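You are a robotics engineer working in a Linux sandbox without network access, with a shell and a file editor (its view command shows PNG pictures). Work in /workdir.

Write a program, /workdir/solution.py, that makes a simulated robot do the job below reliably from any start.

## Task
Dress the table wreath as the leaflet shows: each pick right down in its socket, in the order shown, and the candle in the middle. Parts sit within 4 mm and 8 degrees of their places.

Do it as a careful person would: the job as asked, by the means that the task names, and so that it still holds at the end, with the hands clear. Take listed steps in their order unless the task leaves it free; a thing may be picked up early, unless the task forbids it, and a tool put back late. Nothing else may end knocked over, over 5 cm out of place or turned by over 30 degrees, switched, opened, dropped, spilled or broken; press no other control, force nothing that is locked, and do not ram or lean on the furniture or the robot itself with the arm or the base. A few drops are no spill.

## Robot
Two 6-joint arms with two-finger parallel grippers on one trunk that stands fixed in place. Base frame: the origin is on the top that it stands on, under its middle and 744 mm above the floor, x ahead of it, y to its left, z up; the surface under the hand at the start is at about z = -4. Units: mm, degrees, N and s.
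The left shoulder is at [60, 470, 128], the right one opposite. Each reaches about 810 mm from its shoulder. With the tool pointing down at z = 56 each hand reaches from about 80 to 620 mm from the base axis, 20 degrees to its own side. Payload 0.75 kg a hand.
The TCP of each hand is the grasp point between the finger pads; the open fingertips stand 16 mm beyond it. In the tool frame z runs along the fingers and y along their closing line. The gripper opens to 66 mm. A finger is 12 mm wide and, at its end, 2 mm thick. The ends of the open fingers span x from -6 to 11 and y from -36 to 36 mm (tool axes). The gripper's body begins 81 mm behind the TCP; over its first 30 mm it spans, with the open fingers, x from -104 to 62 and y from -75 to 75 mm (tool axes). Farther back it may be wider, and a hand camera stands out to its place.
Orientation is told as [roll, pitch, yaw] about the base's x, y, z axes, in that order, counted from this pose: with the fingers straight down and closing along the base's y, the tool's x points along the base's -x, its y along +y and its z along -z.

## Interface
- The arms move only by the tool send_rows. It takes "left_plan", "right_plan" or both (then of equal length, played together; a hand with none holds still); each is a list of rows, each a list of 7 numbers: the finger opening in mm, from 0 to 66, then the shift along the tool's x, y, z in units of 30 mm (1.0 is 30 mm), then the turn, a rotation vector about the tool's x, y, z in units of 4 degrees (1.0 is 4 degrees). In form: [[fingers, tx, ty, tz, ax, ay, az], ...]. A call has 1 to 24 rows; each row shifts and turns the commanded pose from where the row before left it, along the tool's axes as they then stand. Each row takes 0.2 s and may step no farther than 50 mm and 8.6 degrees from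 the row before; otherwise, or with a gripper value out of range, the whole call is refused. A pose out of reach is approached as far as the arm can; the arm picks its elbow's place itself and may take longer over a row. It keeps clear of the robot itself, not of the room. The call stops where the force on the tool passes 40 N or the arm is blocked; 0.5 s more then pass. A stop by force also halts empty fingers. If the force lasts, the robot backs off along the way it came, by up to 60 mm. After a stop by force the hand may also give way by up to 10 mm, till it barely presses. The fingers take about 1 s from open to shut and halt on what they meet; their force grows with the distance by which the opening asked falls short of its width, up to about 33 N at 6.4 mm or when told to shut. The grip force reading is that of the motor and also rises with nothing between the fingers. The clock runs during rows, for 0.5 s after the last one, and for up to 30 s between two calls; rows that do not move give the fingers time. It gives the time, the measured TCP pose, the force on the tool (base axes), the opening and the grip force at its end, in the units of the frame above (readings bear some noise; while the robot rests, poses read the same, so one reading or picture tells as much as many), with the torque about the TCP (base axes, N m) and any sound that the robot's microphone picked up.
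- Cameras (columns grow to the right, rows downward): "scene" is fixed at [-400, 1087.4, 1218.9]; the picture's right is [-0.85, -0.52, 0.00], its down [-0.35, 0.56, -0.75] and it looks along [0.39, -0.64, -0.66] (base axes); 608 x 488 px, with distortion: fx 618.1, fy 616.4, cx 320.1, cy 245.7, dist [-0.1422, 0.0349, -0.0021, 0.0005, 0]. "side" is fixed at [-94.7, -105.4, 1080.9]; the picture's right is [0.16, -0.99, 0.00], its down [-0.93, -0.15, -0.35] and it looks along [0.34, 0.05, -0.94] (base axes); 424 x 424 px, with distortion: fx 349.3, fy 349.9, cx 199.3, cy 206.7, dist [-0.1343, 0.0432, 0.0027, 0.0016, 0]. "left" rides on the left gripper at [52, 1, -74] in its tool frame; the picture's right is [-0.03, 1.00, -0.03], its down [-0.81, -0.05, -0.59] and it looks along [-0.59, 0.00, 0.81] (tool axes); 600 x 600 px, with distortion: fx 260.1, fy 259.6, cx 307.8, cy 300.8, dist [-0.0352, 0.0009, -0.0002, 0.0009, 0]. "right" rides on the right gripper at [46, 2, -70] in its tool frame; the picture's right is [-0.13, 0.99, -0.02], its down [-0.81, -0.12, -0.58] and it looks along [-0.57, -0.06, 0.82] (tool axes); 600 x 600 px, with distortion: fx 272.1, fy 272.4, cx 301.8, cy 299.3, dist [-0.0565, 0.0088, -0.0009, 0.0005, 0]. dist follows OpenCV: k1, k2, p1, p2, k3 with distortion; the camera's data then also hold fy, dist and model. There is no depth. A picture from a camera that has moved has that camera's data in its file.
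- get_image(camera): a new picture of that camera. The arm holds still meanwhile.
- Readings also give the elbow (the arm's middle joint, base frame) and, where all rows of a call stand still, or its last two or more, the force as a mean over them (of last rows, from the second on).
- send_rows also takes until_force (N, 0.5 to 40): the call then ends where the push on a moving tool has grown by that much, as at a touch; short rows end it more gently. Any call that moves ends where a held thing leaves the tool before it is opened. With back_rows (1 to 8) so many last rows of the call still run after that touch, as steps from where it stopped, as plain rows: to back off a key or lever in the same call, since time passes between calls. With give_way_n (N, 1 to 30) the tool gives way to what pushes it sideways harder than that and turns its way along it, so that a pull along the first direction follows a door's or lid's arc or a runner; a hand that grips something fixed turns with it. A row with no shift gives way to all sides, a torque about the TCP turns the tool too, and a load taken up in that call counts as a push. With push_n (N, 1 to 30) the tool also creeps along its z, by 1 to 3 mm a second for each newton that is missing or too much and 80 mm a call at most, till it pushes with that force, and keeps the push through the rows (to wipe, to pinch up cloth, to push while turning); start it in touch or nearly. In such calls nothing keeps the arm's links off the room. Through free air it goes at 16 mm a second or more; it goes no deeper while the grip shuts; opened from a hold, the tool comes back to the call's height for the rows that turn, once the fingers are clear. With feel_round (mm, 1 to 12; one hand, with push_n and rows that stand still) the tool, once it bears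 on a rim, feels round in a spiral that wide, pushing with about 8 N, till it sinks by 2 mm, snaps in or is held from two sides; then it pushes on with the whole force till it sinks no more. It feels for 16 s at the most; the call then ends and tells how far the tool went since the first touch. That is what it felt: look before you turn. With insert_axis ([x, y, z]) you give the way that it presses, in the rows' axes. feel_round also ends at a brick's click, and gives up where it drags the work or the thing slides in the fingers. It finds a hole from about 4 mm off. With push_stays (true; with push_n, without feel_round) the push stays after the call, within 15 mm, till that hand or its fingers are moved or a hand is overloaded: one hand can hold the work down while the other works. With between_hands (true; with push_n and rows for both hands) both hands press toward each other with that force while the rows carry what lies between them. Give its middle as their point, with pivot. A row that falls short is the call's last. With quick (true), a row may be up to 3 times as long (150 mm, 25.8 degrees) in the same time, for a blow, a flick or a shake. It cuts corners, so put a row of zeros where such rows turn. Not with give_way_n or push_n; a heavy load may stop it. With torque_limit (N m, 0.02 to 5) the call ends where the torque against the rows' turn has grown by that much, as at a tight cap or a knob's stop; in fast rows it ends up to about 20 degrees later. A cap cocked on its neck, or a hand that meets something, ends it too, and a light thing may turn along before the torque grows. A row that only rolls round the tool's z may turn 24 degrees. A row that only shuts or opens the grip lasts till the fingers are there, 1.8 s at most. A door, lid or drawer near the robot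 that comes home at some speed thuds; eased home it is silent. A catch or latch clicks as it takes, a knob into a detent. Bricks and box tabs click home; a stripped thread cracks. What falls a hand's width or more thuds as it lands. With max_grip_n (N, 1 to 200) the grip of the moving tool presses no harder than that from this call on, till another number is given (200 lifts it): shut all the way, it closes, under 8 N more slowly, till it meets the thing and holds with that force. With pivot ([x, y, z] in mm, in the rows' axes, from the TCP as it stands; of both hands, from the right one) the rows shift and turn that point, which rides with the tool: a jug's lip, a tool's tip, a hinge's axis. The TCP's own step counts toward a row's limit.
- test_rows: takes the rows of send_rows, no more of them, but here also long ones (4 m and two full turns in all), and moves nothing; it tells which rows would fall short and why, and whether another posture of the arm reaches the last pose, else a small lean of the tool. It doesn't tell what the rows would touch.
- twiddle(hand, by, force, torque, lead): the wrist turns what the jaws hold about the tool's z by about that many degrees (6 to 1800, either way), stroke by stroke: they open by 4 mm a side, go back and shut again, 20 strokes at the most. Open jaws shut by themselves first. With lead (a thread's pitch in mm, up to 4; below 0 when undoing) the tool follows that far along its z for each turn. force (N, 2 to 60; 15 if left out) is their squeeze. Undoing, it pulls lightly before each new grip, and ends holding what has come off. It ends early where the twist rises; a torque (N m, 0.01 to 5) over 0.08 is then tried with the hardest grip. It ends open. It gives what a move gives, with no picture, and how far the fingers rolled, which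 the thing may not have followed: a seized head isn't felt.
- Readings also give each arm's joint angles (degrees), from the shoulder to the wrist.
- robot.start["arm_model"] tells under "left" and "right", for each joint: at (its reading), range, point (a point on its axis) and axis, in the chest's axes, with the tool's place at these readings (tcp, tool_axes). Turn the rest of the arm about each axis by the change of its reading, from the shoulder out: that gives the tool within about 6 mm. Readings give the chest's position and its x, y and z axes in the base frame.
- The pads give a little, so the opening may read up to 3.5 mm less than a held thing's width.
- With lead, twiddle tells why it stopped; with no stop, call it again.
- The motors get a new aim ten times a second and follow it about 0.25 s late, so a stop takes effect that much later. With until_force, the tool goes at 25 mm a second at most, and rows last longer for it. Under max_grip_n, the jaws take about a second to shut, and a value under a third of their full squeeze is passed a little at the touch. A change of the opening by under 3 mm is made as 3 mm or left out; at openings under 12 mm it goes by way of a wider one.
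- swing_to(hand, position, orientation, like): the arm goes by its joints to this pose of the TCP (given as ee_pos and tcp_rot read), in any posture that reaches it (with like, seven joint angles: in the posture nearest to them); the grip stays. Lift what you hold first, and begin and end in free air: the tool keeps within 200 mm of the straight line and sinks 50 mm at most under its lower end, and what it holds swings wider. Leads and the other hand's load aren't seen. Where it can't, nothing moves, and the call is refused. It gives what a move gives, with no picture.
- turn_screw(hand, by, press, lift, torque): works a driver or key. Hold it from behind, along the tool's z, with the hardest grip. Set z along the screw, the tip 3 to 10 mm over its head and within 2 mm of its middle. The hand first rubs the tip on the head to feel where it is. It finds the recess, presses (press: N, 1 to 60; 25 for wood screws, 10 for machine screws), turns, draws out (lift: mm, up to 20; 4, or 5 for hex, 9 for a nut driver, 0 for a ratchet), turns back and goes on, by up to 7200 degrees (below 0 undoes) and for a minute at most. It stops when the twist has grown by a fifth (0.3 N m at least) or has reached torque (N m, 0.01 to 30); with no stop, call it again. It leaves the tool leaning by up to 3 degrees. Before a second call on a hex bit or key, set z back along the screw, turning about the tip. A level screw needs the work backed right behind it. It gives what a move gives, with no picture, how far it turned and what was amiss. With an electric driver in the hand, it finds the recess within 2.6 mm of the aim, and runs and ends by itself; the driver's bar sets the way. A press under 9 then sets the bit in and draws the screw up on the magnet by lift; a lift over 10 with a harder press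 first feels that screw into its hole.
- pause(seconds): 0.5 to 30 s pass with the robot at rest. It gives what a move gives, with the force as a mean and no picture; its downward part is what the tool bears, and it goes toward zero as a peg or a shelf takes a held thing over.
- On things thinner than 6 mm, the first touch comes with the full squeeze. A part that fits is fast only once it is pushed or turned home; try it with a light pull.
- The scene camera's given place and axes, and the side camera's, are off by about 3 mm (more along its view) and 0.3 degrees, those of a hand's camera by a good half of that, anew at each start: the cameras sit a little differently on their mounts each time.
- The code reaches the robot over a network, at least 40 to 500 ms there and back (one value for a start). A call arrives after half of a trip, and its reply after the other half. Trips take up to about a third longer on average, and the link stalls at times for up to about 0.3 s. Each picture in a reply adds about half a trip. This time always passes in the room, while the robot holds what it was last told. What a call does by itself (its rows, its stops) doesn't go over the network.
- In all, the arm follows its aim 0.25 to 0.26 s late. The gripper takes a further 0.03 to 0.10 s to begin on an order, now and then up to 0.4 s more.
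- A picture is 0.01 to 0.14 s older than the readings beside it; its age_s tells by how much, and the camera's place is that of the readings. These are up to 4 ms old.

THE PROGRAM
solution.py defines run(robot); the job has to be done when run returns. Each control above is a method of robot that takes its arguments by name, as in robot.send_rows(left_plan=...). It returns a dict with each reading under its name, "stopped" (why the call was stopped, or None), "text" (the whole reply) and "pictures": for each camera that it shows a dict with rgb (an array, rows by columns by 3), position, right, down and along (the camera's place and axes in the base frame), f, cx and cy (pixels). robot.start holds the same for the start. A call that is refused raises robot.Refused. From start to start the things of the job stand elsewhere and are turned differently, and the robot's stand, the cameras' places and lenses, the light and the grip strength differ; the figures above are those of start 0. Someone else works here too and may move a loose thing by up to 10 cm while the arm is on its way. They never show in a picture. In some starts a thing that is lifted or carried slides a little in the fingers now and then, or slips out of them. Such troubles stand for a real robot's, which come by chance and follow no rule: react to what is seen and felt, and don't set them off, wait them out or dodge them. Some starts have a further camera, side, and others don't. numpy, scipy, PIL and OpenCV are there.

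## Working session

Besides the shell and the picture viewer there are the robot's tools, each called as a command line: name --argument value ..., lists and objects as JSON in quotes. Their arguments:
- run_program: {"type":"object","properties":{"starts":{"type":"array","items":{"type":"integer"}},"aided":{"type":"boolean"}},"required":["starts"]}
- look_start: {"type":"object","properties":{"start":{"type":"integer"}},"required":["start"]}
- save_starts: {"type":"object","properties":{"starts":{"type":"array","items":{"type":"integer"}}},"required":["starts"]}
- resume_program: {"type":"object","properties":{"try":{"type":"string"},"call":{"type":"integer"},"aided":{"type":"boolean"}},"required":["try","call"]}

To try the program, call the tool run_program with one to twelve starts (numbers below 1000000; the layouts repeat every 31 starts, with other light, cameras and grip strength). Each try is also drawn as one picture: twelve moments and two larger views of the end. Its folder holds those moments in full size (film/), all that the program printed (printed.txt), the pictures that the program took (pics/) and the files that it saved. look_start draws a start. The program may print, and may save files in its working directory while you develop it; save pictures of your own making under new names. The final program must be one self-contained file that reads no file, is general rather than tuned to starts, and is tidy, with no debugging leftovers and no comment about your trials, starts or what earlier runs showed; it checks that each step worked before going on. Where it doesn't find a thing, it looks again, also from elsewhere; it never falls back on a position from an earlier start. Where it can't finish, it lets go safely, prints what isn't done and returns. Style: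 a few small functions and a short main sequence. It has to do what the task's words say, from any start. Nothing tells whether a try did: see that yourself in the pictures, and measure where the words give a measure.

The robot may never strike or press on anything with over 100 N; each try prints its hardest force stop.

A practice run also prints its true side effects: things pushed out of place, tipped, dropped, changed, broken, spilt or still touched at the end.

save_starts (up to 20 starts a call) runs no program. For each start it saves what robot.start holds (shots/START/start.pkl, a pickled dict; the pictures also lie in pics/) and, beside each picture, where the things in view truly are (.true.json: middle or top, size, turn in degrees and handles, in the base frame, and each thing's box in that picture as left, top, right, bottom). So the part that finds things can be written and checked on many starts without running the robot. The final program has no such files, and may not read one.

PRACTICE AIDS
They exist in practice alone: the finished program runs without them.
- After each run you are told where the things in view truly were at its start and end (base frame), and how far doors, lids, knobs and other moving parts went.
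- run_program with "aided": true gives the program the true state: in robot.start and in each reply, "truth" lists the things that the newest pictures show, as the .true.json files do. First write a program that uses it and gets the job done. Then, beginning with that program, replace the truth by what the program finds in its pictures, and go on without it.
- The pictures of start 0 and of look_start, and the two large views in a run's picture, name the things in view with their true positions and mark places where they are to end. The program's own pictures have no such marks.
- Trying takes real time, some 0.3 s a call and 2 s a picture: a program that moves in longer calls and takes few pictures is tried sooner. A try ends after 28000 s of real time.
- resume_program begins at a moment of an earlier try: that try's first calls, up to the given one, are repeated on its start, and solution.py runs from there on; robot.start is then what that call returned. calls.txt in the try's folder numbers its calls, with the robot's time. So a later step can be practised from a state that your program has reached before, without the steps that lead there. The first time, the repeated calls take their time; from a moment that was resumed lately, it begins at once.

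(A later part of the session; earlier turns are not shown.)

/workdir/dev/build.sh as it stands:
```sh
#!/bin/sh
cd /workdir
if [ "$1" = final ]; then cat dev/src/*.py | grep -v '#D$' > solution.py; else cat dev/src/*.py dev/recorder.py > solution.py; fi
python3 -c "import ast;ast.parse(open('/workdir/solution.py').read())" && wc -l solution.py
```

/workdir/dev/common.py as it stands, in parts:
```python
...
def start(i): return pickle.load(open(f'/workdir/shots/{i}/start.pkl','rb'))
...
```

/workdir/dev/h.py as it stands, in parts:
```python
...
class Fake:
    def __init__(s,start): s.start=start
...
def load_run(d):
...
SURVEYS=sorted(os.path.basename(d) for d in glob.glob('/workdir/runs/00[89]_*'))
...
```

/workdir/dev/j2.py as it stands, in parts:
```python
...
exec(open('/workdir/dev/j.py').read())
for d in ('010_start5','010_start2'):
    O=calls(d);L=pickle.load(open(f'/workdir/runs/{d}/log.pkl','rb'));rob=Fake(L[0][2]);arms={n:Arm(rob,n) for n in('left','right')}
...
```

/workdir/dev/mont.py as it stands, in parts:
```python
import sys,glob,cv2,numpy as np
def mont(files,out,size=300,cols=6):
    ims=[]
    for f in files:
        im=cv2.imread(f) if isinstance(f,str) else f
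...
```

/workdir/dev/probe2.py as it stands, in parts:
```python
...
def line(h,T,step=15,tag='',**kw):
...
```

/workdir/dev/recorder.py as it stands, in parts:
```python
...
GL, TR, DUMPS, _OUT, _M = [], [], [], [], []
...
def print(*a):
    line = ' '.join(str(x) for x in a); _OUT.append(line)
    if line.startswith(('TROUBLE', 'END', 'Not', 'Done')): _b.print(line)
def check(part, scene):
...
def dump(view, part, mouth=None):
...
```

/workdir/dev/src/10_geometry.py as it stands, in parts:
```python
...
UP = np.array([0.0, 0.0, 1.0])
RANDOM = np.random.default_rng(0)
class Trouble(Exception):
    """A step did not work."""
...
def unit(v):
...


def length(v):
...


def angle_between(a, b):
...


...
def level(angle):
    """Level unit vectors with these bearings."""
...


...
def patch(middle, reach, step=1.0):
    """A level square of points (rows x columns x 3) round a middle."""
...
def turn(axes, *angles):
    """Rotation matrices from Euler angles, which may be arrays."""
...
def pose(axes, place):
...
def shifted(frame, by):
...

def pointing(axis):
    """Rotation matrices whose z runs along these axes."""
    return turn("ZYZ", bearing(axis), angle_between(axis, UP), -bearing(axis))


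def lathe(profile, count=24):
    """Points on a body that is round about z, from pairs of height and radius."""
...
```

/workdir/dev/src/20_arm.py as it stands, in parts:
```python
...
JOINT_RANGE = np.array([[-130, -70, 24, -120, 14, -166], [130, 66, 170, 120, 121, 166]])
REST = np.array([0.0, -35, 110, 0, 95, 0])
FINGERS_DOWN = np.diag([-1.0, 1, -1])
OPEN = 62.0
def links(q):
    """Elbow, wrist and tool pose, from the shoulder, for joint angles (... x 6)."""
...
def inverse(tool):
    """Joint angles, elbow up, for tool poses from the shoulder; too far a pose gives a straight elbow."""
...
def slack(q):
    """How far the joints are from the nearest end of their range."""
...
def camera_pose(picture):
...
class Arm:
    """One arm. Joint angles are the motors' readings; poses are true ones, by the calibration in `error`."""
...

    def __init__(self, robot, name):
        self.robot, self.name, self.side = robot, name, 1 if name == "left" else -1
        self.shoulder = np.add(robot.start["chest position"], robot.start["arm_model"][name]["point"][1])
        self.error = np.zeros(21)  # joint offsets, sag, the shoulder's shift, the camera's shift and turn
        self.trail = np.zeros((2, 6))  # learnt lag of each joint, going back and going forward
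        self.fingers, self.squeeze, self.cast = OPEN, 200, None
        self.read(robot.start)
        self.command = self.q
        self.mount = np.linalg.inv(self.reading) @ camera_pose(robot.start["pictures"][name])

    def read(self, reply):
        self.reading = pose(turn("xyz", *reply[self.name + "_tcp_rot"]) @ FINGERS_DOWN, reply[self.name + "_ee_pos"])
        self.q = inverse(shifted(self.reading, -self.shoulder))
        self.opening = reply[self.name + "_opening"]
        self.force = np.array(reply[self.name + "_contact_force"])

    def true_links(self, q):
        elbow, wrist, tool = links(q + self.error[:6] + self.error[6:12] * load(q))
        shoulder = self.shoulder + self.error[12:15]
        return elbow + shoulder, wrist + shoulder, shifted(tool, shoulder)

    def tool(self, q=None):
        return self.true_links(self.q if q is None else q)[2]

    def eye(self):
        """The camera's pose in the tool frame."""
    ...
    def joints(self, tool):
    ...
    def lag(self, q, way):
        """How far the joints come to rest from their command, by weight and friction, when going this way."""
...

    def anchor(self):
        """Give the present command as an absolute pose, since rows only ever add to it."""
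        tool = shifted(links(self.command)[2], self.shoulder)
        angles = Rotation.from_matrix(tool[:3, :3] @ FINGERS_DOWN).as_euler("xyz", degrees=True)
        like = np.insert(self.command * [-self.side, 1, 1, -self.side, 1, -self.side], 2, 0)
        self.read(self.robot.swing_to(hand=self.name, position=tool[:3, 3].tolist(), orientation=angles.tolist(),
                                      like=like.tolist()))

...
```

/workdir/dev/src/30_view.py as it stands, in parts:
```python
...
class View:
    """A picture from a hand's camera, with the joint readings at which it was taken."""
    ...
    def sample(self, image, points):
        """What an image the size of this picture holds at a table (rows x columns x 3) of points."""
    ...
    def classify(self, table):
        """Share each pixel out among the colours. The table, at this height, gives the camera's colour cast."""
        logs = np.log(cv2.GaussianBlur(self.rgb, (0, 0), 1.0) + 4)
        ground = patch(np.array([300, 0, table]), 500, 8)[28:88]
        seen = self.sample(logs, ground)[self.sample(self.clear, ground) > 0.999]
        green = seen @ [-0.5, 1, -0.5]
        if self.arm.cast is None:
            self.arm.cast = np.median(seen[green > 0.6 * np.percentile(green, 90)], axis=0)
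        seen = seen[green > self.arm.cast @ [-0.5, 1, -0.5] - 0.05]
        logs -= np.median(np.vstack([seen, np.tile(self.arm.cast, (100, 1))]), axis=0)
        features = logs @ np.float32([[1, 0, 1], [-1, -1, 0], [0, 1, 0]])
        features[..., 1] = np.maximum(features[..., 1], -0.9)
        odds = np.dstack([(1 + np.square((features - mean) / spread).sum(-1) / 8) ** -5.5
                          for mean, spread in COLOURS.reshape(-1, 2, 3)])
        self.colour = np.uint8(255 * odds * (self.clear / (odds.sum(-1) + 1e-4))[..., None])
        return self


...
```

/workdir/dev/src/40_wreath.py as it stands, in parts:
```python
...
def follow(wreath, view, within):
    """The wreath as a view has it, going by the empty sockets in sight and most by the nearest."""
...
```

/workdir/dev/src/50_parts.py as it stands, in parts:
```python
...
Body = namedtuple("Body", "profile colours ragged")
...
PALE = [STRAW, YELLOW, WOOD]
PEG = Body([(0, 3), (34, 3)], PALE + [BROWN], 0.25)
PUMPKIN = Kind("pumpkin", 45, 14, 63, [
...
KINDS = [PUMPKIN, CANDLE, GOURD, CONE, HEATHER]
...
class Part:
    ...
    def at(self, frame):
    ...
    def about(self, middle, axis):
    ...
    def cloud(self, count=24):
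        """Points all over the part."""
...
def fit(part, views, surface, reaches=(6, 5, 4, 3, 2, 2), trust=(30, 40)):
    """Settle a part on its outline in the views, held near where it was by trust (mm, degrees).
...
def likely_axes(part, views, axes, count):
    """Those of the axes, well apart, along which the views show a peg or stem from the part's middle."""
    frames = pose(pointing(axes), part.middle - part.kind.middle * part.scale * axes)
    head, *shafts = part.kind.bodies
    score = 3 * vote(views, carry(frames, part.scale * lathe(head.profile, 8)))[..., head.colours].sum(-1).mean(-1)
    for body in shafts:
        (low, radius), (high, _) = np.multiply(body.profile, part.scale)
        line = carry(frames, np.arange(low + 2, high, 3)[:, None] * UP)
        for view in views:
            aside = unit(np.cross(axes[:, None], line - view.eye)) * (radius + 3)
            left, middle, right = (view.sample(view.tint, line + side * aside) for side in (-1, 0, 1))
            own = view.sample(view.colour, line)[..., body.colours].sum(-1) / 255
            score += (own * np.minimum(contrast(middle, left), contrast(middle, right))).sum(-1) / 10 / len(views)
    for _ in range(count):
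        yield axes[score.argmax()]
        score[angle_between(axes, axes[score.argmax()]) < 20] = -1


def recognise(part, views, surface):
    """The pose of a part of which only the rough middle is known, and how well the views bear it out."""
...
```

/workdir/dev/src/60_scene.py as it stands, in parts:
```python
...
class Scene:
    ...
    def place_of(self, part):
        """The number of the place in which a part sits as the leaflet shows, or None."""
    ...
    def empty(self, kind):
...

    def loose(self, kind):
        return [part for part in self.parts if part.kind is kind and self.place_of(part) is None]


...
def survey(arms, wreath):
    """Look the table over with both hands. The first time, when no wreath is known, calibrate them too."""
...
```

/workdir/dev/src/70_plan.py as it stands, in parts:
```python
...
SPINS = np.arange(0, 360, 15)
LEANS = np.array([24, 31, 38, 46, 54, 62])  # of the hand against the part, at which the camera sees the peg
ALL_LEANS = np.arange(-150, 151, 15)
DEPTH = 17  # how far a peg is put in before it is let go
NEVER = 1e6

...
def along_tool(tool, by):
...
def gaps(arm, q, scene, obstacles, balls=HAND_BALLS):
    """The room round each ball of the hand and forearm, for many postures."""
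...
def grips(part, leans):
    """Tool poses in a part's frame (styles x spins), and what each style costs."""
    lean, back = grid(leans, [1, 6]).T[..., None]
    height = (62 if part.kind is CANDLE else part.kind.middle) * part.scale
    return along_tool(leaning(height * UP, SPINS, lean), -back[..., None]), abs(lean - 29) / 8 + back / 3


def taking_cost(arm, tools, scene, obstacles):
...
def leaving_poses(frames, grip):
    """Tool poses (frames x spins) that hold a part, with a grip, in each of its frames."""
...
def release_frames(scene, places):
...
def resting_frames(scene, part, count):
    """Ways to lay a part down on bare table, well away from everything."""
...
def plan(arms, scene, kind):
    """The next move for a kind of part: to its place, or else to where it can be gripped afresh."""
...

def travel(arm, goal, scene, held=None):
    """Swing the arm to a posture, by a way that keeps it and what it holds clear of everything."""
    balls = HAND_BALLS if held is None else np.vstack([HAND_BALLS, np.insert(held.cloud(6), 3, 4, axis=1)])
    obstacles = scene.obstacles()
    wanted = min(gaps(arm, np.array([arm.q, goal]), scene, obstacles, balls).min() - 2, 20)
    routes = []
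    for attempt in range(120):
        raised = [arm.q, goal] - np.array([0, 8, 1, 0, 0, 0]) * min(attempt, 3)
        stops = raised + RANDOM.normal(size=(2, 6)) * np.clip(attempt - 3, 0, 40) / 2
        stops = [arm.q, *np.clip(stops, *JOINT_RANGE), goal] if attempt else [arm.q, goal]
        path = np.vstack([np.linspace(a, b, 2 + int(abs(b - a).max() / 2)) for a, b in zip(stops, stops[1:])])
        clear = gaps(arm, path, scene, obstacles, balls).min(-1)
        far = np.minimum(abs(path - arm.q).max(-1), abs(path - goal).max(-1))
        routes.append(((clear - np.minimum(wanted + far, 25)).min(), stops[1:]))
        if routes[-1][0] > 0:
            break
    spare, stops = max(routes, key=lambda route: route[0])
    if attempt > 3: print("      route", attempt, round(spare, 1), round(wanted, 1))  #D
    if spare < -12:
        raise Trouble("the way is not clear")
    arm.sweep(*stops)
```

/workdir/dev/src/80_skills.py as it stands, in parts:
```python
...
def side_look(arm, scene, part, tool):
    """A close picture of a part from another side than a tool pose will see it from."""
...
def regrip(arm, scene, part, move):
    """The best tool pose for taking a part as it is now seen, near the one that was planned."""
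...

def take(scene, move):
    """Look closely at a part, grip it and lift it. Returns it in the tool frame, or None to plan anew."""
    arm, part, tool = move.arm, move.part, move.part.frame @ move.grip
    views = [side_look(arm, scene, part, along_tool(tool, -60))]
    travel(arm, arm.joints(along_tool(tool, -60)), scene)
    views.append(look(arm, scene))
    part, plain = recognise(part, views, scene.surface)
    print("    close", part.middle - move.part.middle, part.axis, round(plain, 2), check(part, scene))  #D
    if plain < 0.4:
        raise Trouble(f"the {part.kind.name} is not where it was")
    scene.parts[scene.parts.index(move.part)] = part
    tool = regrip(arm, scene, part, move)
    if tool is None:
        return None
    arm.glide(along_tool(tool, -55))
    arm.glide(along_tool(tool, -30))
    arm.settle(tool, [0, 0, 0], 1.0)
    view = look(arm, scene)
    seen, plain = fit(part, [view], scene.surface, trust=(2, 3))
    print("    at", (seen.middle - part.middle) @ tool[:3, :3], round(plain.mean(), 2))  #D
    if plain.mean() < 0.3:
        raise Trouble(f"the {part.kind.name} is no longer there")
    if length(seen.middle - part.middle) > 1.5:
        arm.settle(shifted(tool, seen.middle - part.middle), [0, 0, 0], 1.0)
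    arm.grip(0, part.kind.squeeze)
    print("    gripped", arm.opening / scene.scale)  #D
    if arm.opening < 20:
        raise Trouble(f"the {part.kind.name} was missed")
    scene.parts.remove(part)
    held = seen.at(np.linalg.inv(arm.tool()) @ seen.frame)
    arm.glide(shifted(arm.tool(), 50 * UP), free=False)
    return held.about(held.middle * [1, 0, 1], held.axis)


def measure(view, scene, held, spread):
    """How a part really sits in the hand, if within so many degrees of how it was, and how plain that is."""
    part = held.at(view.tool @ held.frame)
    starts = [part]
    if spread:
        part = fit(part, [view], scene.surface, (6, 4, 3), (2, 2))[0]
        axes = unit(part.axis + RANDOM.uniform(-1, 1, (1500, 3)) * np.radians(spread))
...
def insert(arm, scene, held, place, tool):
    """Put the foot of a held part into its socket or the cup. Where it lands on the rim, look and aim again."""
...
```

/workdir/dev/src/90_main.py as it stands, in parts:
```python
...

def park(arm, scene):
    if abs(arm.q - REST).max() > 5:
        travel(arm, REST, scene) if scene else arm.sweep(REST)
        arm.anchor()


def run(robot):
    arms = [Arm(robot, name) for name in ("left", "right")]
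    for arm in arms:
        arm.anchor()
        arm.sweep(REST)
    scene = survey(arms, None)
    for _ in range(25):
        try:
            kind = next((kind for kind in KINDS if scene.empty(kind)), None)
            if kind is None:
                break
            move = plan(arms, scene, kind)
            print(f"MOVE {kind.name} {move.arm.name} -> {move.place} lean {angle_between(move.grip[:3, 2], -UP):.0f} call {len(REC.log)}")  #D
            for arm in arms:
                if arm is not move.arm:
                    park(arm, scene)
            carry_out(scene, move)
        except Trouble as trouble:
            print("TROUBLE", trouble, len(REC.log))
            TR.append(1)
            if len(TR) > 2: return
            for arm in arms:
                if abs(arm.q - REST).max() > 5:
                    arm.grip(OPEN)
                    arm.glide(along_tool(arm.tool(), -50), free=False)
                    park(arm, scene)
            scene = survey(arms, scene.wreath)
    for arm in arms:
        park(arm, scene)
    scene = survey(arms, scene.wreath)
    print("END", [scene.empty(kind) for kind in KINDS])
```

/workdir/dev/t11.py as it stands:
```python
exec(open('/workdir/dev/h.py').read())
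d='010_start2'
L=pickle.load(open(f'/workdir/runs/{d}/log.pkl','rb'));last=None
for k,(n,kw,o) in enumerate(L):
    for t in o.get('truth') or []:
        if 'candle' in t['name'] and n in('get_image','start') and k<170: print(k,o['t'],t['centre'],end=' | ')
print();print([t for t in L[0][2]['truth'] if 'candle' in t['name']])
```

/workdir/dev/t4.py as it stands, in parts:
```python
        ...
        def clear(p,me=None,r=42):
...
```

View /workdir/dev/a.png

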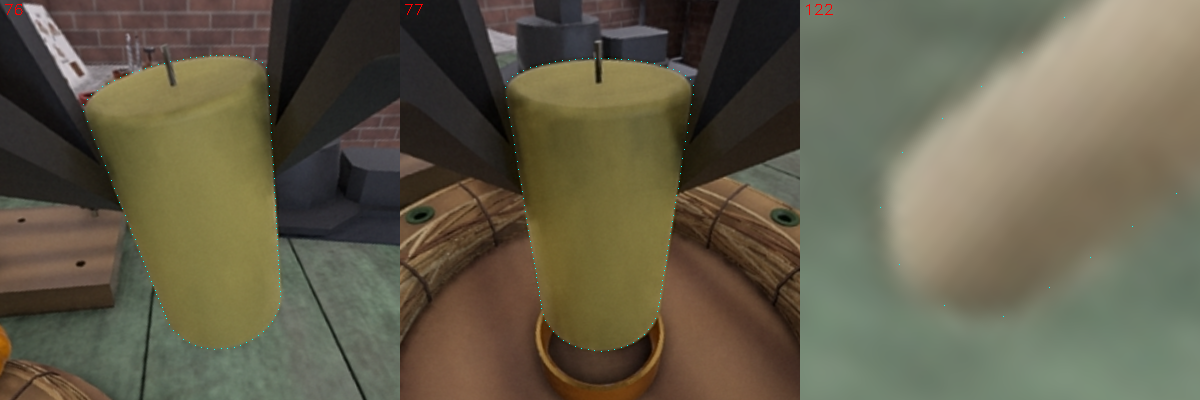

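```bash
cd /workdir; sed -i "s/o\['t'\],//" dev/t11.py; python3 dev/t11.py; python3 - <<'EOF'
import re
def sub(f,a,b,cnt=1):
    s=open(f).read(); assert a in s,(f,a); open(f,'w').write(s.replace(a,b,cnt))
def between(f,a,b,new):
    s=open(f).read(); i=s.index(a); j=s.index(b,i) if b else len(s); open(f,'w').write(s[:i]+new+s[j:])
open('dev/ed.py','w').write('''def sub(f,a,b,cnt=1):
    f='/workdir/dev/src/'+f+'.py';s=open(f).read(); assert a in s,(f,a); open(f,'w').write(s.replace(a,b,cnt))
def between(f,a,b,new):
    f='/workdir/dev/src/'+f+'.py';s=open(f).read(); i=s.index(a); j=s.index(b,i) if b else len(s); open(f,'w').write(s[:i]+new+s[j:])
''')
exec(open('dev/ed.py').read())
sub('10_geometry','place)\n\n\n\n\ndef pointing','place)\n\n\ndef pointing')
between('20_arm','    def __init__(self, robot, name):','    def true_links','''    def __init__(self, robot, name):
        self.robot, self.name, self.side = robot, name, 1 if name == "left" else -1
        self.signs = np.array([-self.side, 1, 1, -self.side, 1, -self.side])
        self.shoulder = np.add(robot.start["chest position"], robot.start["arm_model"][name]["point"][1])
        self.error = np.zeros(21)  # joint offsets, sag, the shoulder's shift, the camera's shift and turn
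        self.trail = np.zeros((2, 6))  # learnt lag of each joint, going back and going forward
        self.fingers, self.squeeze, self.cast, self.held = OPEN, 200, None, None
        self.mount = np.linalg.inv(self.read(robot.start)) @ camera_pose(robot.start["pictures"][name])
        self.command = self.q

    def read(self, reply):
        """Take in a reply's readings. Returns the tool's pose as it is read."""
        tool = pose(turn("xyz", *reply[self.name + "_tcp_rot"]) @ FINGERS_DOWN, reply[self.name + "_ee_pos"])
        angles = np.delete(reply[self.name + "_joint angles"], 2) * self.signs
        self.q = (inverse(shifted(tool, -self.shoulder)) + angles) / 2
        self.opening = reply[self.name + "_opening"]
        self.force = np.array(reply[self.name + "_contact_force"])  #D
        if reply.get("stopped") or "out of reach" in reply.get("text", ""):
            self.command = self.q
            raise Trouble(reply["stopped"] or "the arm fell short")
        if self.held and self.opening < 8:
            raise Trouble(f"the {self.held.kind.name} has left the hand")
        return tool

''')
between('20_arm','    def anchor(self):',None,'''    def aim(self, command):
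        """Command these joint angles outright, which is exact, whereas rows scatter and drift."""
        tool = shifted(links(command)[2], self.shoulder)
        angles = Rotation.from_matrix(tool[:3, :3] @ FINGERS_DOWN).as_euler("xyz", degrees=True)
        try:
            reply = self.robot.swing_to(hand=self.name, position=tool[:3, 3].tolist(), orientation=angles.tolist(),
                                        like=np.insert(command * self.signs, 2, 0).tolist())
        except self.robot.Refused as e:
            print("REFUSED", e)  #D
            self.play(np.linspace(self.command, command, 3))
        else:
            self.command = command
            self.read(reply)

    def play(self, commands):
        """Send one row for each set of joint angles."""
        for batch in np.array_split(commands, -(-len(commands) // 24)):
            tools = links(np.vstack([self.command, batch]))[2]
            steps = np.linalg.inv(tools[:-1]) @ tools[1:]
            turns = Rotation.from_matrix(steps[:, :3, :3]).as_rotvec(degrees=True)
            rows = np.column_stack([np.full(len(steps), self.fingers), steps[:, :3, 3] / 30, turns / 4])
            reply = self.robot.send_rows(**{self.name + "_plan": rows.tolist()}, max_grip_n=self.squeeze)
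            self.command = batch[-1]
            self.read(reply)

    def sweep(self, *postures):
        """Go through these postures, joint by joint, and come to rest."""
        commands = [self.command]
        for q in postures:
            goal = q - self.lag(q, np.clip(q - commands[-1], -1, 1))
            fine = links(np.linspace(commands[-1], goal, 11))[2]
            steps = np.linalg.inv(fine[:-1]) @ fine[1:]
            spin = np.degrees(Rotation.from_matrix(steps[:, :3, :3]).magnitude())
            count = 2 + int(10 * max(length(steps[:, :3, 3]).max() / 35, spin.max() / 7.5))
            commands += list(np.linspace(commands[-1], goal, count + 1)[1:])
        self.play(commands[1:])
        self.aim(self.command)
        self.trail *= 0.7

    def glide(self, shift):
        """Shift the hand in a straight line."""
        shares = np.linspace(0, 1, 4 + int(length(shift) / 10))
        path = self.joints(shifted(self.tool(), shares[:, None] * shift))
        self.play(path - self.lag(path, np.clip(4 * np.gradient(path, shares, axis=0), -1, 1)))

    def step(self, tool, free=True):
        """Go a short way to a pose. In free air, learn from where the joints come to rest."""
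        q = self.joints(tool)
        way = np.sign(q - self.q) * (abs(q - self.q) > [0.03, 0.06, 0.06, 0.06, 0.06, 0.15])
        q0 = self.q  #D
        self.aim(np.where(way, q - self.lag(q, way), self.command))
        GL.append((self.name, free, q0, q, self.q, self.command, self.trail.copy()))  #D
        if free:
            self.trail += 0.8 * np.clip(self.q - q, -0.5, 0.5) * [way < 0, way > 0]

    def run_in(self, tool, offsets, point):
        """Step up to a pose through these offsets. Returns how far from its aim a point on the hand ends."""
        for offset in offsets:
            self.step(shifted(tool, offset))
            print("      step", (self.tool() - shifted(tool, offset))[:3] @ np.r_[point, 1])  #D
        return (self.tool() - shifted(tool, offsets[-1]))[:3] @ np.r_[point, 1]

    def grip(self, fingers, squeeze=200):
        self.fingers, self.squeeze, self.held = fingers, squeeze, None
        self.play([self.command] * 3)

    def look(self):
        return View(self, self.robot.get_image(camera=self.name)["pictures"][self.name])
''')
between('30_view','        green = seen @','        features = logs','''        hues = seen[:, [0, 2]] - seen[:, [1]]
        if self.arm.cast is None:
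            self.arm.cast = np.median(seen[hues.max(1) < 0.6 * np.percentile(hues.max(1), 10)], axis=0)
        seen = seen[(abs(hues - self.arm.cast[[0, 2]] + self.arm.cast[1]) < 0.1).all(1)]
        logs -= np.median(np.vstack([seen, np.tile(self.arm.cast, (100, 1))]), axis=0)
''')
sub('50_parts','PEG = Body([(0, 3), (34, 3)]','PEG = Body([(0, 2.4), (1, 3), (34, 3)]')
sub('50_parts','(low, radius), (high, _) = np.multiply','(low, _), *_, (high, radius) = np.multiply')
sub('70_plan','LEANS = np.array([24, 31, 38, 46, 54, 62])','LEANS = np.array([27, 33, 39, 46, 54, 62])')
sub('70_plan','DEPTH = 17  # how far a peg is put in before it is let go\n','')
sub('70_plan','abs(lean - 29) / 8','abs(lean - 34) / 8')
EOF
cat > dev/t12.py <<'EOF'
exec(open('/workdir/dev/h.py').read())
# old vs new cast
for d in SURVEYS+['010_start2','010_start5']:
    arms,views,tr=load_run(d) if d<'010' else (None,None,None)
    if arms is None: continue
    out=[]
    for a in arms:
        v=[v for v in views if v.arm is a][0]
        logs=np.log(cv2.GaussianBlur(v.rgb,(0,0),1.0)+4);ground=patch(np.array([300,0,-4]),500,8)[28:88]
        seen=v.sample(logs,ground)[v.sample(v.clear,ground)>0.999];green=seen@[-.5,1,-.5]
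        old=np.median(seen[green>0.6*np.percentile(green,90)],axis=0);v.classify(-4)
        ds=[]
        for v in [v for v in views if v.arm is a]:
            logs=np.log(cv2.GaussianBlur(v.rgb,(0,0),1.0)+4);seen=v.sample(logs,ground)[v.sample(v.clear,ground)>0.999];green=seen@[-.5,1,-.5]
            o=np.median(np.vstack([seen[green>old@[-.5,1,-.5]-.05],np.tile(old,(100,1))]),axis=0)
            h=seen[:,[0,2]]-seen[:,[1]];n=np.median(np.vstack([seen[(abs(h-a.cast[[0,2]]+a.cast[1])<.1).all(1)],np.tile(a.cast,(100,1))]),axis=0)
            ds.append((n-o)@np.float32([[1,0,1],[-1,-1,0],[0,1,0]]))
        out+=[(a.cast-old)@np.float32([[1,0,1],[-1,-1,0],[0,1,0]]),np.mean(ds,0).round(3),abs(np.array(ds)).max(0)]
    print(d,*out)
EOF
python3 dev/t12.py
```

```text
0 [-6.0, 225.0, 38.0] | 6 [-6.0, 225.0, 38.0] | 8 [-6.0, 225.0, 38.0] | 10 [-6.0, 225.0, 38.0] | 12 [-6.0, 225.0, 38.0] | 14 [-6.0, 225.0, 38.0] | 16 [-6.0, 225.0, 38.0] | 18 [-6.0, 225.0, 38.0] | 20 [-6.0, 225.0, 38.0] | 22 [-6.0, 225.0, 38.0] | 24 [-6.0, 225.0, 38.0] | 26 [-6.0, 225.0, 38.0] | 29 [-6.0, 225.0, 38.0] | 31 [-6.0, 225.0, 38.0] | 33 [-6.0, 225.0, 38.0] | 35 [-6.0, 225.0, 38.0] | 37 [-6.0, 225.0, 38.0] | 39 [-6.0, 225.0, 38.0] | 41 [-6.0, 225.0, 38.0] | 43 [-6.0, 225.0, 38.0] | 45 [-6.0, 225.0, 38.0] | 47 [-6.0, 225.0, 38.0] | 49 [-6.0, 225.0, 38.0] | 52 [-6.0, 225.0, 38.0] | 54 [-6.0, 225.0, 38.0] | 62 [-6.0, 225.0, 38.0] | 67 [-6.0, 225.0, 38.0] | 70 [-6.0, 225.0, 38.0] | 75 [-6.0, 225.0, 38.0] | 79 [-6.0, 225.0, 38.0] | 82 [-6.0, 225.0, 38.0] | 84 [-6.0, 225.0, 38.0] | 88 [-6.0, 225.0, 38.0] | 92 [-6.0, 225.0, 38.0] | 96 [-6.0, 225.0, 38.0] | 98 [-6.0, 225.0, 38.0] | 103 [-6.0, 225.0, 38.0] | 107 [-6.0, 225.0, 38.0] | 110 [-6.0, 225.0, 38.0] | 116 [-6.0, 225.0, 38.0] | 120 [-6.0, 225.0, 38.0]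 | 124 [-6.0, 225.0, 38.0] | 128 [-6.0, 225.0, 38.0] | 130 [-6.0, 225.0, 38.0] | 135 [-6.0, 225.0, 38.0] | 139 [-6.0, 225.0, 38.0] | 142 [-6.0, 225.0, 38.0] | 148 [-6.0, 225.0, 38.0] | 152 [-6.0, 225.0, 38.0] | 156 [-6.0, 225.0, 38.0] | 160 [-58.0, 208.0, 38.0] | 162 [-58.0, 208.0, 38.0] | 169 [-58.0, 208.0, 38.0] | 
[{'name': 'pillar candle', 'centre': [-6.0, 225.0, 38.0], 'size': [44.0, 44.0, 80.0], 'yaw': -171.0, 'tilt': 0, 'foot_top_z': [-2.0, 78.0]}]
008_start0 [-0.02  0.03 -0.02] [-0.01  0.04 -0.02] [0.03 0.08 0.04] [-0.02  0.02 -0.01] [-0.02  0.03 -0.02] [0.03 0.06 0.04]
008_start1 [-0.01 -0.   -0.  ] [-0.  0.  0.] [0.01 0.01 0.01] [-0.01 -0.01 -0.  ] [-0.  0.  0.] [0.02 0.01 0.01]
008_start2 [-0.01  0.    0.  ] [-0.    0.01  0.  ] [0.01 0.02 0.01] [-0.01  0.   -0.  ] [-0.  0.  0.] [0.01 0.01 0.01]
008_start3 [-0.01 -0.   -0.  ] [-0.01  0.01  0.  ] [0.03 0.01 0.01] [-0.01 -0.   -0.  ] [-0.01  0.01  0.  ] [0.02 0.02 0.02]
009_start12 [-0.03 -0.   -0.  ] [-0.04  0.02 -0.  ] [0.1  0.06 0.03] [-0.02 -0.   -0.  ] [-0.02  0.   -0.  ] [0.02 0.01 0.01]
009_start15 [-0.04  0.05 -0.05] [-0.05  0.08 -0.06] [0.11 0.14 0.15] [-0.03  0.04 -0.04] [-0.03  0.05 -0.04] [0.07 0.08 0.12]
009_start20 [-0.01 -0.    0.  ] [-0.    0.    0.01] [0.01 0.01 0.02] [-0.02 -0.   -0.  ] [-0.01  0.    0.  ] [0.01 0.01 0.01]
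009_start23 [-0.02 -0.    0.02] [-0.02  0.   -0.  ] [0.03 0.01 0.01] [-0.01 -0.   -0.  ] [-0.01  0.   -0.  ] [0.01 0.01 0.  ]
009_start27 [-0.02  0.03 -0.02] [-0.02  0.04 -0.04] [0.04 0.07 0.09] [-0.01  0.02 -0.01] [-0.02  0.03 -0.03] [0.05 0.06 0.08]
009_start5 [-0.01  0.   -0.01] [-0.01  0.01  0.  ] [0.02 0.01 0.01] [-0.01  0.    0.  ] [-0.01  0.    0.  ] [0.01 0.01 0.  ]
009_start7 [-0.01  0.   -0.  ] [-0.    0.01  0.  ] [0.01 0.02 0.01] [-0.01 -0.   -0.01] [-0.  0.  0.] [0.01 0.01 0.01]
009_start8 [-0.01  0.    0.01] [-0.    0.01  0.01] [0.01 0.02 0.02] [-0.02  0.02 -0.01] [-0.01  0.02 -0.  ] [0.02 0.04 0.01]
```

```bash
cd /workdir; python3 - <<'EOF'
exec(open('dev/ed.py').read())
between('30_view','        hues = seen[','        features = logs','''        green = seen @ [-0.5, 1, -0.5]
        if self.arm.cast is None:
            self.arm.cast = np.median(seen[green > 0.6 * np.percentile(green, 90)], axis=0)
        seen = seen[((seen - self.arm.cast) @ [[0.5, 1], [-1, -1], [0.5, 0]] < [0.05, 0.1]).all(-1)]
        logs -= np.median(np.vstack([seen, np.tile(self.arm.cast, (100, 1))]), axis=0)
''')
between('80_skills','def take(scene, move):',None,'''def take(scene, move):
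    """Look closely at a part, grip it and lift it. Returns False if it lies so that the plan won't do."""
    arm, part, tool = move.arm, move.part, move.part.frame @ move.grip
    views = [side_look(arm, scene, part, along_tool(tool, -60))]
    travel(arm, arm.joints(along_tool(tool, -60)), scene)
    views.append(look(arm, scene))
    part, plain = recognise(part, views, scene.surface)
    print("    close", part.middle - move.part.middle, part.axis, round(plain, 2), check(part, scene))  #D
    if plain < 0.4:
        raise Trouble(f"the {part.kind.name} is not where it was")
    scene.parts[scene.parts.index(move.part)] = part
    tool = regrip(arm, scene, part, move)
    if tool is None:
        return False
    arm.run_in(tool, np.outer([-55, -35, -18, -6, 0], tool[:3, 2]), [0, 0, 0])
    seen, plain = fit(part, [look(arm, scene)], scene.surface, trust=(2, 3))
    print("    at", (seen.middle - part.middle) @ tool[:3, :3], round(plain.mean(), 2))  #D
    if plain.mean() < 0.3:
        raise Trouble(f"the {part.kind.name} is no longer there")
    arm.step(shifted(tool, seen.middle - part.middle))
    arm.grip(0, part.kind.squeeze)
    print("    gripped", arm.opening / scene.scale)  #D
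    if arm.opening < 20:
        raise Trouble(f"the {part.kind.name} was missed")
    scene.parts.remove(part)
    held = seen.at(np.linalg.inv(arm.tool()) @ seen.frame)
    arm.held = held.about(held.middle * [1, 0, 1], held.axis)
    arm.glide(50 * UP)
    return True


def measure(view, scene, spread):
    """How the part really sits in the hand, if within so many degrees of how it was."""
    held = view.arm.held
    part = held.at(view.tool @ held.frame)
    starts = [part]
    if spread:
        part = fit(part, [view], scene.surface, (8, 6, 4, 3), (3, 2))[0]
        axes = unit(part.axis + RANDOM.uniform(-1, 1, (1500, 3)) * np.radians(spread))
        starts += [part.about(part.middle, axis) for axis in likely_axes(part, [view], axes, 1)]
    part, plain = max((fit(start, [view], scene.surface, (4, 3, 2, 1.5, 1.2, 1.2), (1.5, 6)) for start in starts),
                      key=lambda result: (result[1] - 0.25).sum())
    now = part.at(np.linalg.inv(view.tool) @ part.frame)
    print("      held", now.middle, now.foot, "moved", now.foot - held.foot, round(plain.mean(), 2), check(part, scene)); dump(view, part)  #D
    if plain.mean() < 0.25:
        raise Trouble(f"the {held.kind.name} is not seen in the hand")
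    return now


def has_slid(view, scene):
    now, held = measure(view, scene, 0), view.arm.held
    return length(now.middle - held.middle) > 2 or length(now.foot - held.foot) > 6


def inspect(arm, scene, toward):
    """Hold the part with bare table behind its foot, on the way to a posture, and measure it."""
    q = np.clip((arm.q + toward) / 2 + RANDOM.normal(size=(6000, 6)) * [25, 20, 25, 25, 25, 50], *JOINT_RANGE)
    tools = arm.tool(q)
    eye, foot = (tools @ arm.eye())[:, :3, 3], (tools @ arm.held.frame)[:, :3, 3]
    ray = unit(foot - eye)
    behind = foot + ray * (scene.table - foot[:, 2:]) / np.minimum(ray[:, 2:], -0.01)
    good = (cKDTree(scene.bare).query(behind)[0] < CELL) & (abs(foot[:, 2] - scene.table - 110) < 60) & (slack(q) > 3)
    good &= (ray[:, 2] < -0.6) & ((tools @ arm.held.frame)[:, 2, 2] > 0.5)
    q, obstacles = q[good], scene.obstacles()
    sight = obstacles.query(np.linspace(foot[good], behind[good], 10))[0].min(0)
    room = gaps(arm, q, scene, obstacles).min(-1)
    score = np.minimum(sight, 55) + 3 * np.minimum(room, 25) - length(q - toward) / 8 - length(q - arm.q) / 10
    travel(arm, q[score.argmax()], scene)
    arm.held = measure(look(arm, scene), scene, 25)


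def leaving_pose(arm, scene, frames):
    tools = leaving_poses(frames, np.linalg.inv(arm.held.frame)).reshape(-1, 4, 4)
    cost = taking_cost(arm, tools, scene, scene.obstacles())
    if cost.min() >= NEVER:
        raise Trouble(f"the {arm.held.kind.name} sits badly in the hand")
    return tools[cost.argmin()]


def hover(arm, tool):
    """Come down to just above a pose, until the held part's foot is in line with it."""
    for _ in range(3):
        if length(arm.run_in(tool, np.outer([14, 10.5, 7, 3.5], UP), arm.held.foot)[:2]) < 0.6:
            break


def lower(arm, tool, depths):
    """Go down from a pose by these steps, until something holds the part up. Returns the depth reached."""
    for depth in depths:
        arm.step(shifted(tool, -depth * UP), free=False)
        reached = (tool - arm.tool())[2] @ np.r_[arm.held.foot, 1]
        print("      lower", round(depth, 1), (arm.tool() - tool)[:3] @ np.r_[arm.held.foot, 1], arm.force)  #D
        if reached < depth - 2.2:
            break
    return reached


def insert(arm, scene, place):
    """Put the foot of the held part into its socket or the cup. Where it lands on the rim, look and aim again."""
    low = 0
    for attempt in range(8):
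        inspect(arm, scene, arm.joints(leaving_pose(arm, scene, release_frames(scene, [place]))))
        goal = release_frames(scene, [place])
        tool, depth = leaving_pose(arm, scene, goal), scene.wreath.mouths[place, 2] - goal[0, 2, 3]
        travel(arm, arm.joints(shifted(tool, (depth + 32) * UP)), scene)
        arm.run_in(tool, np.outer([depth + 24, depth + 18], UP), arm.held.foot)
        view = look(arm, scene)
        scene.wreath = follow(scene.wreath, view, 15)
        if has_slid(view, scene):
            continue
        mouth = scene.wreath.mouths[place]
        mouth = mouth + (mouth - view.eye) * low / (view.eye - mouth)[2]
        tool = shifted(tool, mouth - goal[0, :3, 3] + 0.3 * attempt * level(137.0 * attempt))
        hover(arm, tool)
        reached = lower(arm, tool, np.linspace(0, depth, 6))
        if reached > 8 and not has_slid(look(arm, scene), scene):
            return
        print("      RETRY"); dump(look(arm, scene), arm.held.at(arm.tool() @ arm.held.frame), mouth)  #D
        if reached < 5:
            low = np.clip(low + reached - 0.5, -4, 4)
        arm.glide((reached + 30) * UP)
    raise Trouble(f"the {arm.held.kind.name} does not go in")


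def let_go(arm, scene, part):
    """Open the hand, draw it back and note where the part has come to rest."""
    arm.grip(OPEN)
    arm.glide(-55 * arm.tool()[:3, 2])
    seen, plain = fit(part, [look(arm, scene)], scene.surface, trust=(2, 6))
    print("    left", seen.middle - part.middle, seen.axis, round(plain.mean(), 2), check(seen, scene))  #D
    scene.parts.append(seen)
    if plain.mean() < 0.3:
        raise Trouble(f"the {part.kind.name} did not stay where it was put")
    return seen


def lay_down(arm, scene, frames):
    """Leave the held part on the table, in one of these frames."""
    tool = leaving_pose(arm, scene, frames)
    travel(arm, arm.joints(shifted(tool, 45 * UP)), scene)
    arm.run_in(tool, np.outer([25, 12, 6], UP), arm.held.middle)
    lower(arm, tool, [-3, 0])
    let_go(arm, scene, arm.held.at(tool @ arm.held.frame))


def put_in(arm, scene, place):
    insert(arm, scene, place)
    part = let_go(arm, scene, arm.held.at(pose(np.eye(3), scene.wreath.seats[place])))
    if scene.place_of(part) != place:
        raise Trouble(f"the {part.kind.name} is not right down in its place")
''')
sub('70_plan','def travel(arm, goal, scene, held=None):','def travel(arm, goal, scene):')
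sub('70_plan','balls = HAND_BALLS if held is None else np.vstack([HAND_BALLS, np.insert(held.cloud(6), 3, 4, axis=1)])','balls = np.vstack([HAND_BALLS, np.insert(arm.held.cloud(6), 3, 4, axis=1)]) if arm.held else HAND_BALLS')
between('90_main','def park',None,'''def park(arm, scene):
    if abs(arm.q - REST).max() > 5:
        travel(arm, REST, scene)


def withdraw(arm, scene):
    """After trouble: lay down what the hand still holds, open it and bring it clear."""
    if arm.held and arm.opening > 8:
        arm.glide(30 * UP)
        lay_down(arm, scene, resting_frames(scene, arm.held, 40))
    elif abs(arm.q - REST).max() > 5:
        arm.grip(OPEN)
        arm.glide(-30 * arm.tool()[:3, 2])


def dress(arms, scene):
    """Put the parts in their places, in the leaflet's order."""
    for _ in range(30):
        if not scene.missing():
            break
        move = plan(arms, scene, scene.missing()[0])
        print(f"MOVE {move.part.kind.name} {move.arm.name} -> {move.place} lean {angle_between(move.grip[:3, 2], -UP):.0f} call {len(REC.log)}")  #D
        for arm in arms:
            if arm is not move.arm:
                park(arm, scene)
        if take(scene, move):
            lay_down(move.arm, scene, move.rests) if move.place is None else put_in(move.arm, scene, move.place)


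def attempt(step, *arguments):
    """Do a step and return its result; if it doesn't work, say why and return None."""
    try:
        return step(*arguments)
    except Trouble as trouble:
        print("TROUBLE", len(REC.log), trouble)  #D
        print(f"Trouble: {trouble}.")


def run(robot):
    arms = [Arm(robot, name) for name in ("left", "right")]
    for arm in arms:
        arm.sweep(REST)
    scene = survey(arms, None)
    for _ in range(5):
        attempt(dress, arms, scene)
        for arm in arms:
            attempt(withdraw, arm, scene)
            attempt(park, arm, scene)
        scene = survey(arms, scene.wreath)
        if not scene.missing():
            return print("Done: the wreath is dressed.")
    print("Not done:", ", ".join(f"{len(scene.empty(kind))} x {kind.name}" for kind in scene.missing()))
''')
sub('60_scene','    def loose(self','''    def missing(self):
        """The kinds that still have empty places, in the leaflet's order."""
        return [kind for kind in KINDS if self.empty(kind)]

    def loose(self''')
EOF
sed -i "s/'TROUBLE', 'END'/'TROUBLE', 'REFUSED', 'END'/" dev/recorder.py; sed -i "s/    if line.startswith((/    if sum(l.startswith('REFUSED') for l in _OUT) > 3 and line.startswith('REFUSED'): return\n    if line.startswith((/" dev/recorder.py; dev/build.sh
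```

```text
1181 solution.py
```

run_program --starts '[5,1,20,7]' --aided true

```text
start 5: the program ran to its end; ended at 1331 s after 941 calls; force stops 0; side effects: none; picture: runs/014_start5/film.png
truly, at the start (base frame, mm): straw wreath middle [342.0, 2.0, 16.0], turned -111.0 degrees; pumpkin pick middle [162.0, 316.0, 24.0], turned -165.0 degrees; pine cone pick middle [226.0, -439.0, 6.0], turned -171.0 degrees; gourd pick middle [453.0, 249.0, 30.0], turned 155.0 degrees; heather pick middle [437.0, -235.0, 44.0], turned 26.0 degrees; pumpkin pick middle [354.0, -315.0, 29.0], turned 115.0 degrees; pine cone pick middle [376.0, 257.0, 37.0], turned 25.0 degrees; gourd pick middle [122.0, -83.0, 26.0], turned -100.0 degrees; heather pick middle [529.0, 238.0, 44.0], turned -176.0 degrees; pumpkin pick middle [540.0, 323.0, 29.0], turned -152.0 degrees; pine cone pick middle [431.0, -320.0, 37.0], turned 171.0 degrees; gourd pick middle [462.0, 331.0, 30.0], turned 174.0 degrees; heather pick middle [360.0, -229.0, 44.0], turned -2.0 degrees; pillar candle middle [139.0, -320.0, 32.0], turned 120.0 degrees; pick holder middle [356.0, -273.0, 4.0], turned -94.0 degrees; leaflet middle [655.0, -33.0, 132.0], turned -99.0 degrees
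truly, at the end (base frame, mm): straw wreath middle [342.0, 2.0, 16.0], turned -111.0 degrees; pumpkin pick middle [270.0, 91.0, 45.0], turned 130.0 degrees; pine cone pick middle [226.0, -439.0, 6.0], turned -171.0 degrees; gourd pick middle [229.0, -16.0, 47.0], turned 27.0 degrees; heather pick middle [437.0, -235.0, 44.0], turned 26.0 degrees; pumpkin pick middle [300.0, -104.0, 45.0], turned 117.0 degrees; pine cone pick middle [431.0, 74.0, 54.0], turned -36.0 degrees; gourd pick middle [413.0, -88.0, 47.0], turned 113.0 degrees; heather pick middle [529.0, 238.0, 44.0], turned -176.0 degrees; pumpkin pick middle [455.0, 19.0, 45.0], turned -134.0 degrees; pine cone pick middle [358.0, -111.0, 54.0], turned 80.0 degrees; gourd pick middle [383.0, 108.0, 47.0], turned -89.0 degrees; heather pick middle [360.0, -229.0, 44.0], turned -2.0 degrees; pillar candle middle [342.0, 2.0, 52.0], turned 176.0 degrees; pick holder middle [356.0, -273.0, 4.0], turned -94.0 degrees; pick holder middle [458.0, 290.0, 4.0], turned -96.0 degrees
TROUBLE 81 the pumpkin is not where it was
TROUBLE 632 the arm fell short
TROUBLE 710 the arm fell short
TROUBLE 790 the pine cone is not where it was
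TROUBLE 868 the arm fell short
Not done: 2 x pine cone, 3 x heather

start 1: the program ran to its end; ended at 1558 s after 1202 calls; force stops 0; side effects: none; picture: runs/014_start1/film.png
truly, at the start (base frame, mm): straw wreath middle [351.0, -18.0, 15.0], turned -75.0 degrees; pumpkin pick middle [324.0, -414.0, 23.0], turned 175.0 degrees; pine cone pick middle [67.0, -265.0, 6.0], turned 97.0 degrees; gourd pick middle [422.0, 343.0, 28.0], turned -157.0 degrees; heather pick middle [425.0, -236.0, 41.0], turned 12.0 degrees; pumpkin pick middle [351.0, -313.0, 26.0], turned -139.0 degrees; pine cone pick middle [423.0, -315.0, 35.0], turned -94.0 degrees; gourd pick middle [212.0, 301.0, 24.0], turned -175.0 degrees; heather pick middle [454.0, 178.0, 37.0], turned -172.0 degrees; pumpkin pick middle [410.0, 266.0, 26.0], turned -122.0 degrees; pine cone pick middle [493.0, 331.0, 35.0], turned -106.0 degrees; gourd pick middle [303.0, 267.0, 24.0], turned -79.0 degrees; heather pick middle [355.0, -233.0, 40.0], turned -12.0 degrees; pillar candle middle [123.0, -119.0, 29.0], turned -65.0 degrees; pick holder middle [352.0, -274.0, 4.0], turned -92.0 degrees; pick holder middle [416.0, 304.0, 4.0], turned -99.0 degrees
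truly, at the end (base frame, mm): straw wreath middle [351.0, -18.0, 15.0], turned -75.0 degrees; pumpkin pick middle [249.0, 10.0, 42.0], turned -173.0 degrees; pine cone pick middle [249.0, -44.0, 50.0], turned -135.0 degrees; gourd pick middle [276.0, -92.0, 43.0], turned 134.0 degrees; heather pick middle [325.0, -119.0, 56.0], turned -93.0 degrees; pumpkin pick middle [378.0, -121.0, 42.0], turned -126.0 degrees; pine cone pick middle [426.0, -93.0, 50.0], turned -172.0 degrees; gourd pick middle [454.0, -46.0, 43.0], turned -101.0 degrees; heather pick middle [454.0, 178.0, 37.0], turned -172.0 degrees; pumpkin pick middle [427.0, 57.0, 42.0], turned 178.0 degrees; pine cone pick middle [379.0, 84.0, 50.0], turned -33.0 degrees; gourd pick middle [326.0, 84.0, 43.0], turned -93.0 degrees; heather pick middle [277.0, 56.0, 56.0], turned 55.0 degrees; pillar candle middle [351.0, -17.0, 49.0], turned 61.0 degrees; pick holder middle [352.0, -274.0, 4.0], turned -92.0 degrees; pick holder middle [416.0, 304.0, 4.0], turned -99.0 degrees
TROUBLE 782 the heather is no longer there
TROUBLE 869 the heather is no longer there
TROUBLE 955 the heather is no longer there
TROUBLE 1042 the heather is no longer there
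TROUBLE 1129 the heather is no longer there
Not done: 1 x heather

start 20: the program ran to its end; ended at 1056 s after 675 calls; force stops 0; side effects: none; picture: runs/014_start20/film.png
truly, at the start (base frame, mm): straw wreath middle [339.0, -23.0, 21.0], turned -91.0 degrees; pumpkin pick middle [601.0, -261.0, 29.0], turned -66.0 degrees; pine cone pick middle [275.0, -339.0, 43.0], turned -151.0 degrees; gourd pick middle [333.0, 191.0, 36.0], turned 41.0 degrees; heather pick middle [417.0, -222.0, 49.0], turned 36.0 degrees; pumpkin pick middle [354.0, -324.0, 34.0], turned -108.0 degrees; pine cone pick middle [324.0, 277.0, 43.0], turned -13.0 degrees; gourd pick middle [259.0, -254.0, 36.0], turned -113.0 degrees; heather pick middle [412.0, 198.0, 49.0], turned -164.0 degrees; pumpkin pick middle [96.0, 170.0, 29.0], turned -72.0 degrees; pine cone pick middle [404.0, 286.0, 43.0], turned -85.0 degrees; gourd pick middle [320.0, -445.0, 31.0], turned 82.0 degrees; heather pick middle [340.0, -237.0, 49.0], turned 1.0 degrees; pillar candle middle [79.0, 336.0, 37.0], turned 115.0 degrees; pick holder middle [329.0, 234.0, 9.0], turned -84.0 degrees; pick holder middle [346.0, -282.0, 9.0], turned -79.0 degrees
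truly, at the end (base frame, mm): straw wreath middle [339.0, -23.0, 21.0], turned -91.0 degrees; pumpkin pick middle [337.0, -141.0, 51.0], turned -163.0 degrees; pine cone pick middle [275.0, -339.0, 43.0], turned -151.0 degrees; gourd pick middle [333.0, 191.0, 36.0], turned 41.0 degrees; heather pick middle [417.0, -222.0, 49.0], turned 36.0 degrees; pumpkin pick middle [239.0, 38.0, 51.0], turned 151.0 degrees; pine cone pick middle [324.0, 277.0, 43.0], turned -13.0 degrees; gourd pick middle [259.0, -254.0, 36.0], turned -113.0 degrees; heather pick middle [412.0, 198.0, 49.0], turned -164.0 degrees; pumpkin pick middle [443.0, 34.0, 51.0], turned 13.0 degrees; pine cone pick middle [404.0, 286.0, 43.0], turned -85.0 degrees; gourd pick middle [320.0, -445.0, 31.0], turned 82.0 degrees; heather pick middle [340.0, -237.0, 49.0], turned 1.0 degrees; pillar candle middle [79.0, 336.0, 37.0], turned 115.0 degrees; pick holder middle [346.0, -282.0, 9.0], turned -79.0 degrees; pick holder middle [329.0, 234.0, 9.0], turned -84.0 degrees
REFUSED it found no way there; nothing moved
TROUBLE 265 the arm fell short
REFUSED it found no way there; nothing moved
TROUBLE 349 the arm fell short
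REFUSED it found no way there; nothing moved
TROUBLE 433 the arm fell short
TROUBLE 517 the arm fell short
TROUBLE 601 the arm fell short
Not done: 1 x candle, 3 x gourd, 3 x pine cone, 3 x heather

start 7: the program ran to its end; ended at 1349 s after 732 calls; force stops 0; side effects: none; picture: runs/014_start7/film.png
truly, at the start (base frame, mm): straw wreath middle [285.0, -6.0, 20.0], turned 78.0 degrees; pumpkin pick middle [106.0, 174.0, 27.0], turned -4.0 degrees; pine cone pick middle [267.0, -295.0, 40.0], turned -29.0 degrees; gourd pick middle [451.0, 331.0, 33.0], turned 93.0 degrees; heather pick middle [421.0, -239.0, 46.0], turned 22.0 degrees; pumpkin pick middle [412.0, -317.0, 31.0], turned -67.0 degrees; pine cone pick middle [389.0, 293.0, 40.0], turned 116.0 degrees; gourd pick middle [115.0, 319.0, 29.0], turned -27.0 degrees; heather pick middle [490.0, 263.0, 46.0], turned -139.0 degrees; pumpkin pick middle [429.0, 226.0, 31.0], turned -3.0 degrees; pine cone pick middle [339.0, -306.0, 40.0], turned 127.0 degrees; gourd pick middle [205.0, -417.0, 29.0], turned -165.0 degrees; heather pick middle [349.0, -226.0, 46.0], turned -18.0 degrees; pillar candle middle [97.0, -236.0, 34.0], turned -164.0 degrees; pick holder middle [409.0, 260.0, 9.0], turned -59.0 degrees; leaflet middle [624.0, 11.0, 118.0], turned -92.0 degrees
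truly, at the end (base frame, mm): straw wreath middle [285.0, -6.0, 20.0], turned 78.0 degrees; pumpkin pick middle [206.0, 67.0, 47.0], turned 30.0 degrees; pine cone pick middle [267.0, -295.0, 40.0], turned -29.0 degrees; gourd pick middle [451.0, 332.0, 33.0], turned 93.0 degrees; heather pick middle [421.0, -239.0, 46.0], turned 22.0 degrees; pumpkin pick middle [262.0, -111.0, 47.0], turned 166.0 degrees; pine cone pick middle [388.0, 294.0, 40.0], turned 116.0 degrees; gourd pick middle [115.0, 319.0, 29.0], turned -27.0 degrees; heather pick middle [489.0, 264.0, 46.0], turned -139.0 degrees; pumpkin pick middle [387.0, 26.0, 47.0], turned -139.0 degrees; pine cone pick middle [339.0, -306.0, 40.0], turned 127.0 degrees; gourd pick middle [205.0, -417.0, 29.0], turned -165.0 degrees; heather pick middle [349.0, -226.0, 46.0], turned -18.0 degrees; pillar candle middle [285.0, -5.0, 54.0], turned 31.0 degrees; pick holder middle [345.0, -267.0, 9.0], turned -98.0 degrees; pick holder middle [408.0, 261.0, 9.0], turned -59.0 degrees
REFUSED it found no way there; nothing moved
TROUBLE 319 the arm fell short
REFUSED it found no way there; nothing moved
TROUBLE 404 the arm fell short
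REFUSED it found no way there; nothing moved
TROUBLE 489 the arm fell short
TROUBLE 574 the arm fell short
TROUBLE 659 the arm fell short
Not done: 3 x gourd, 3 x pine cone, 3 x heather
```

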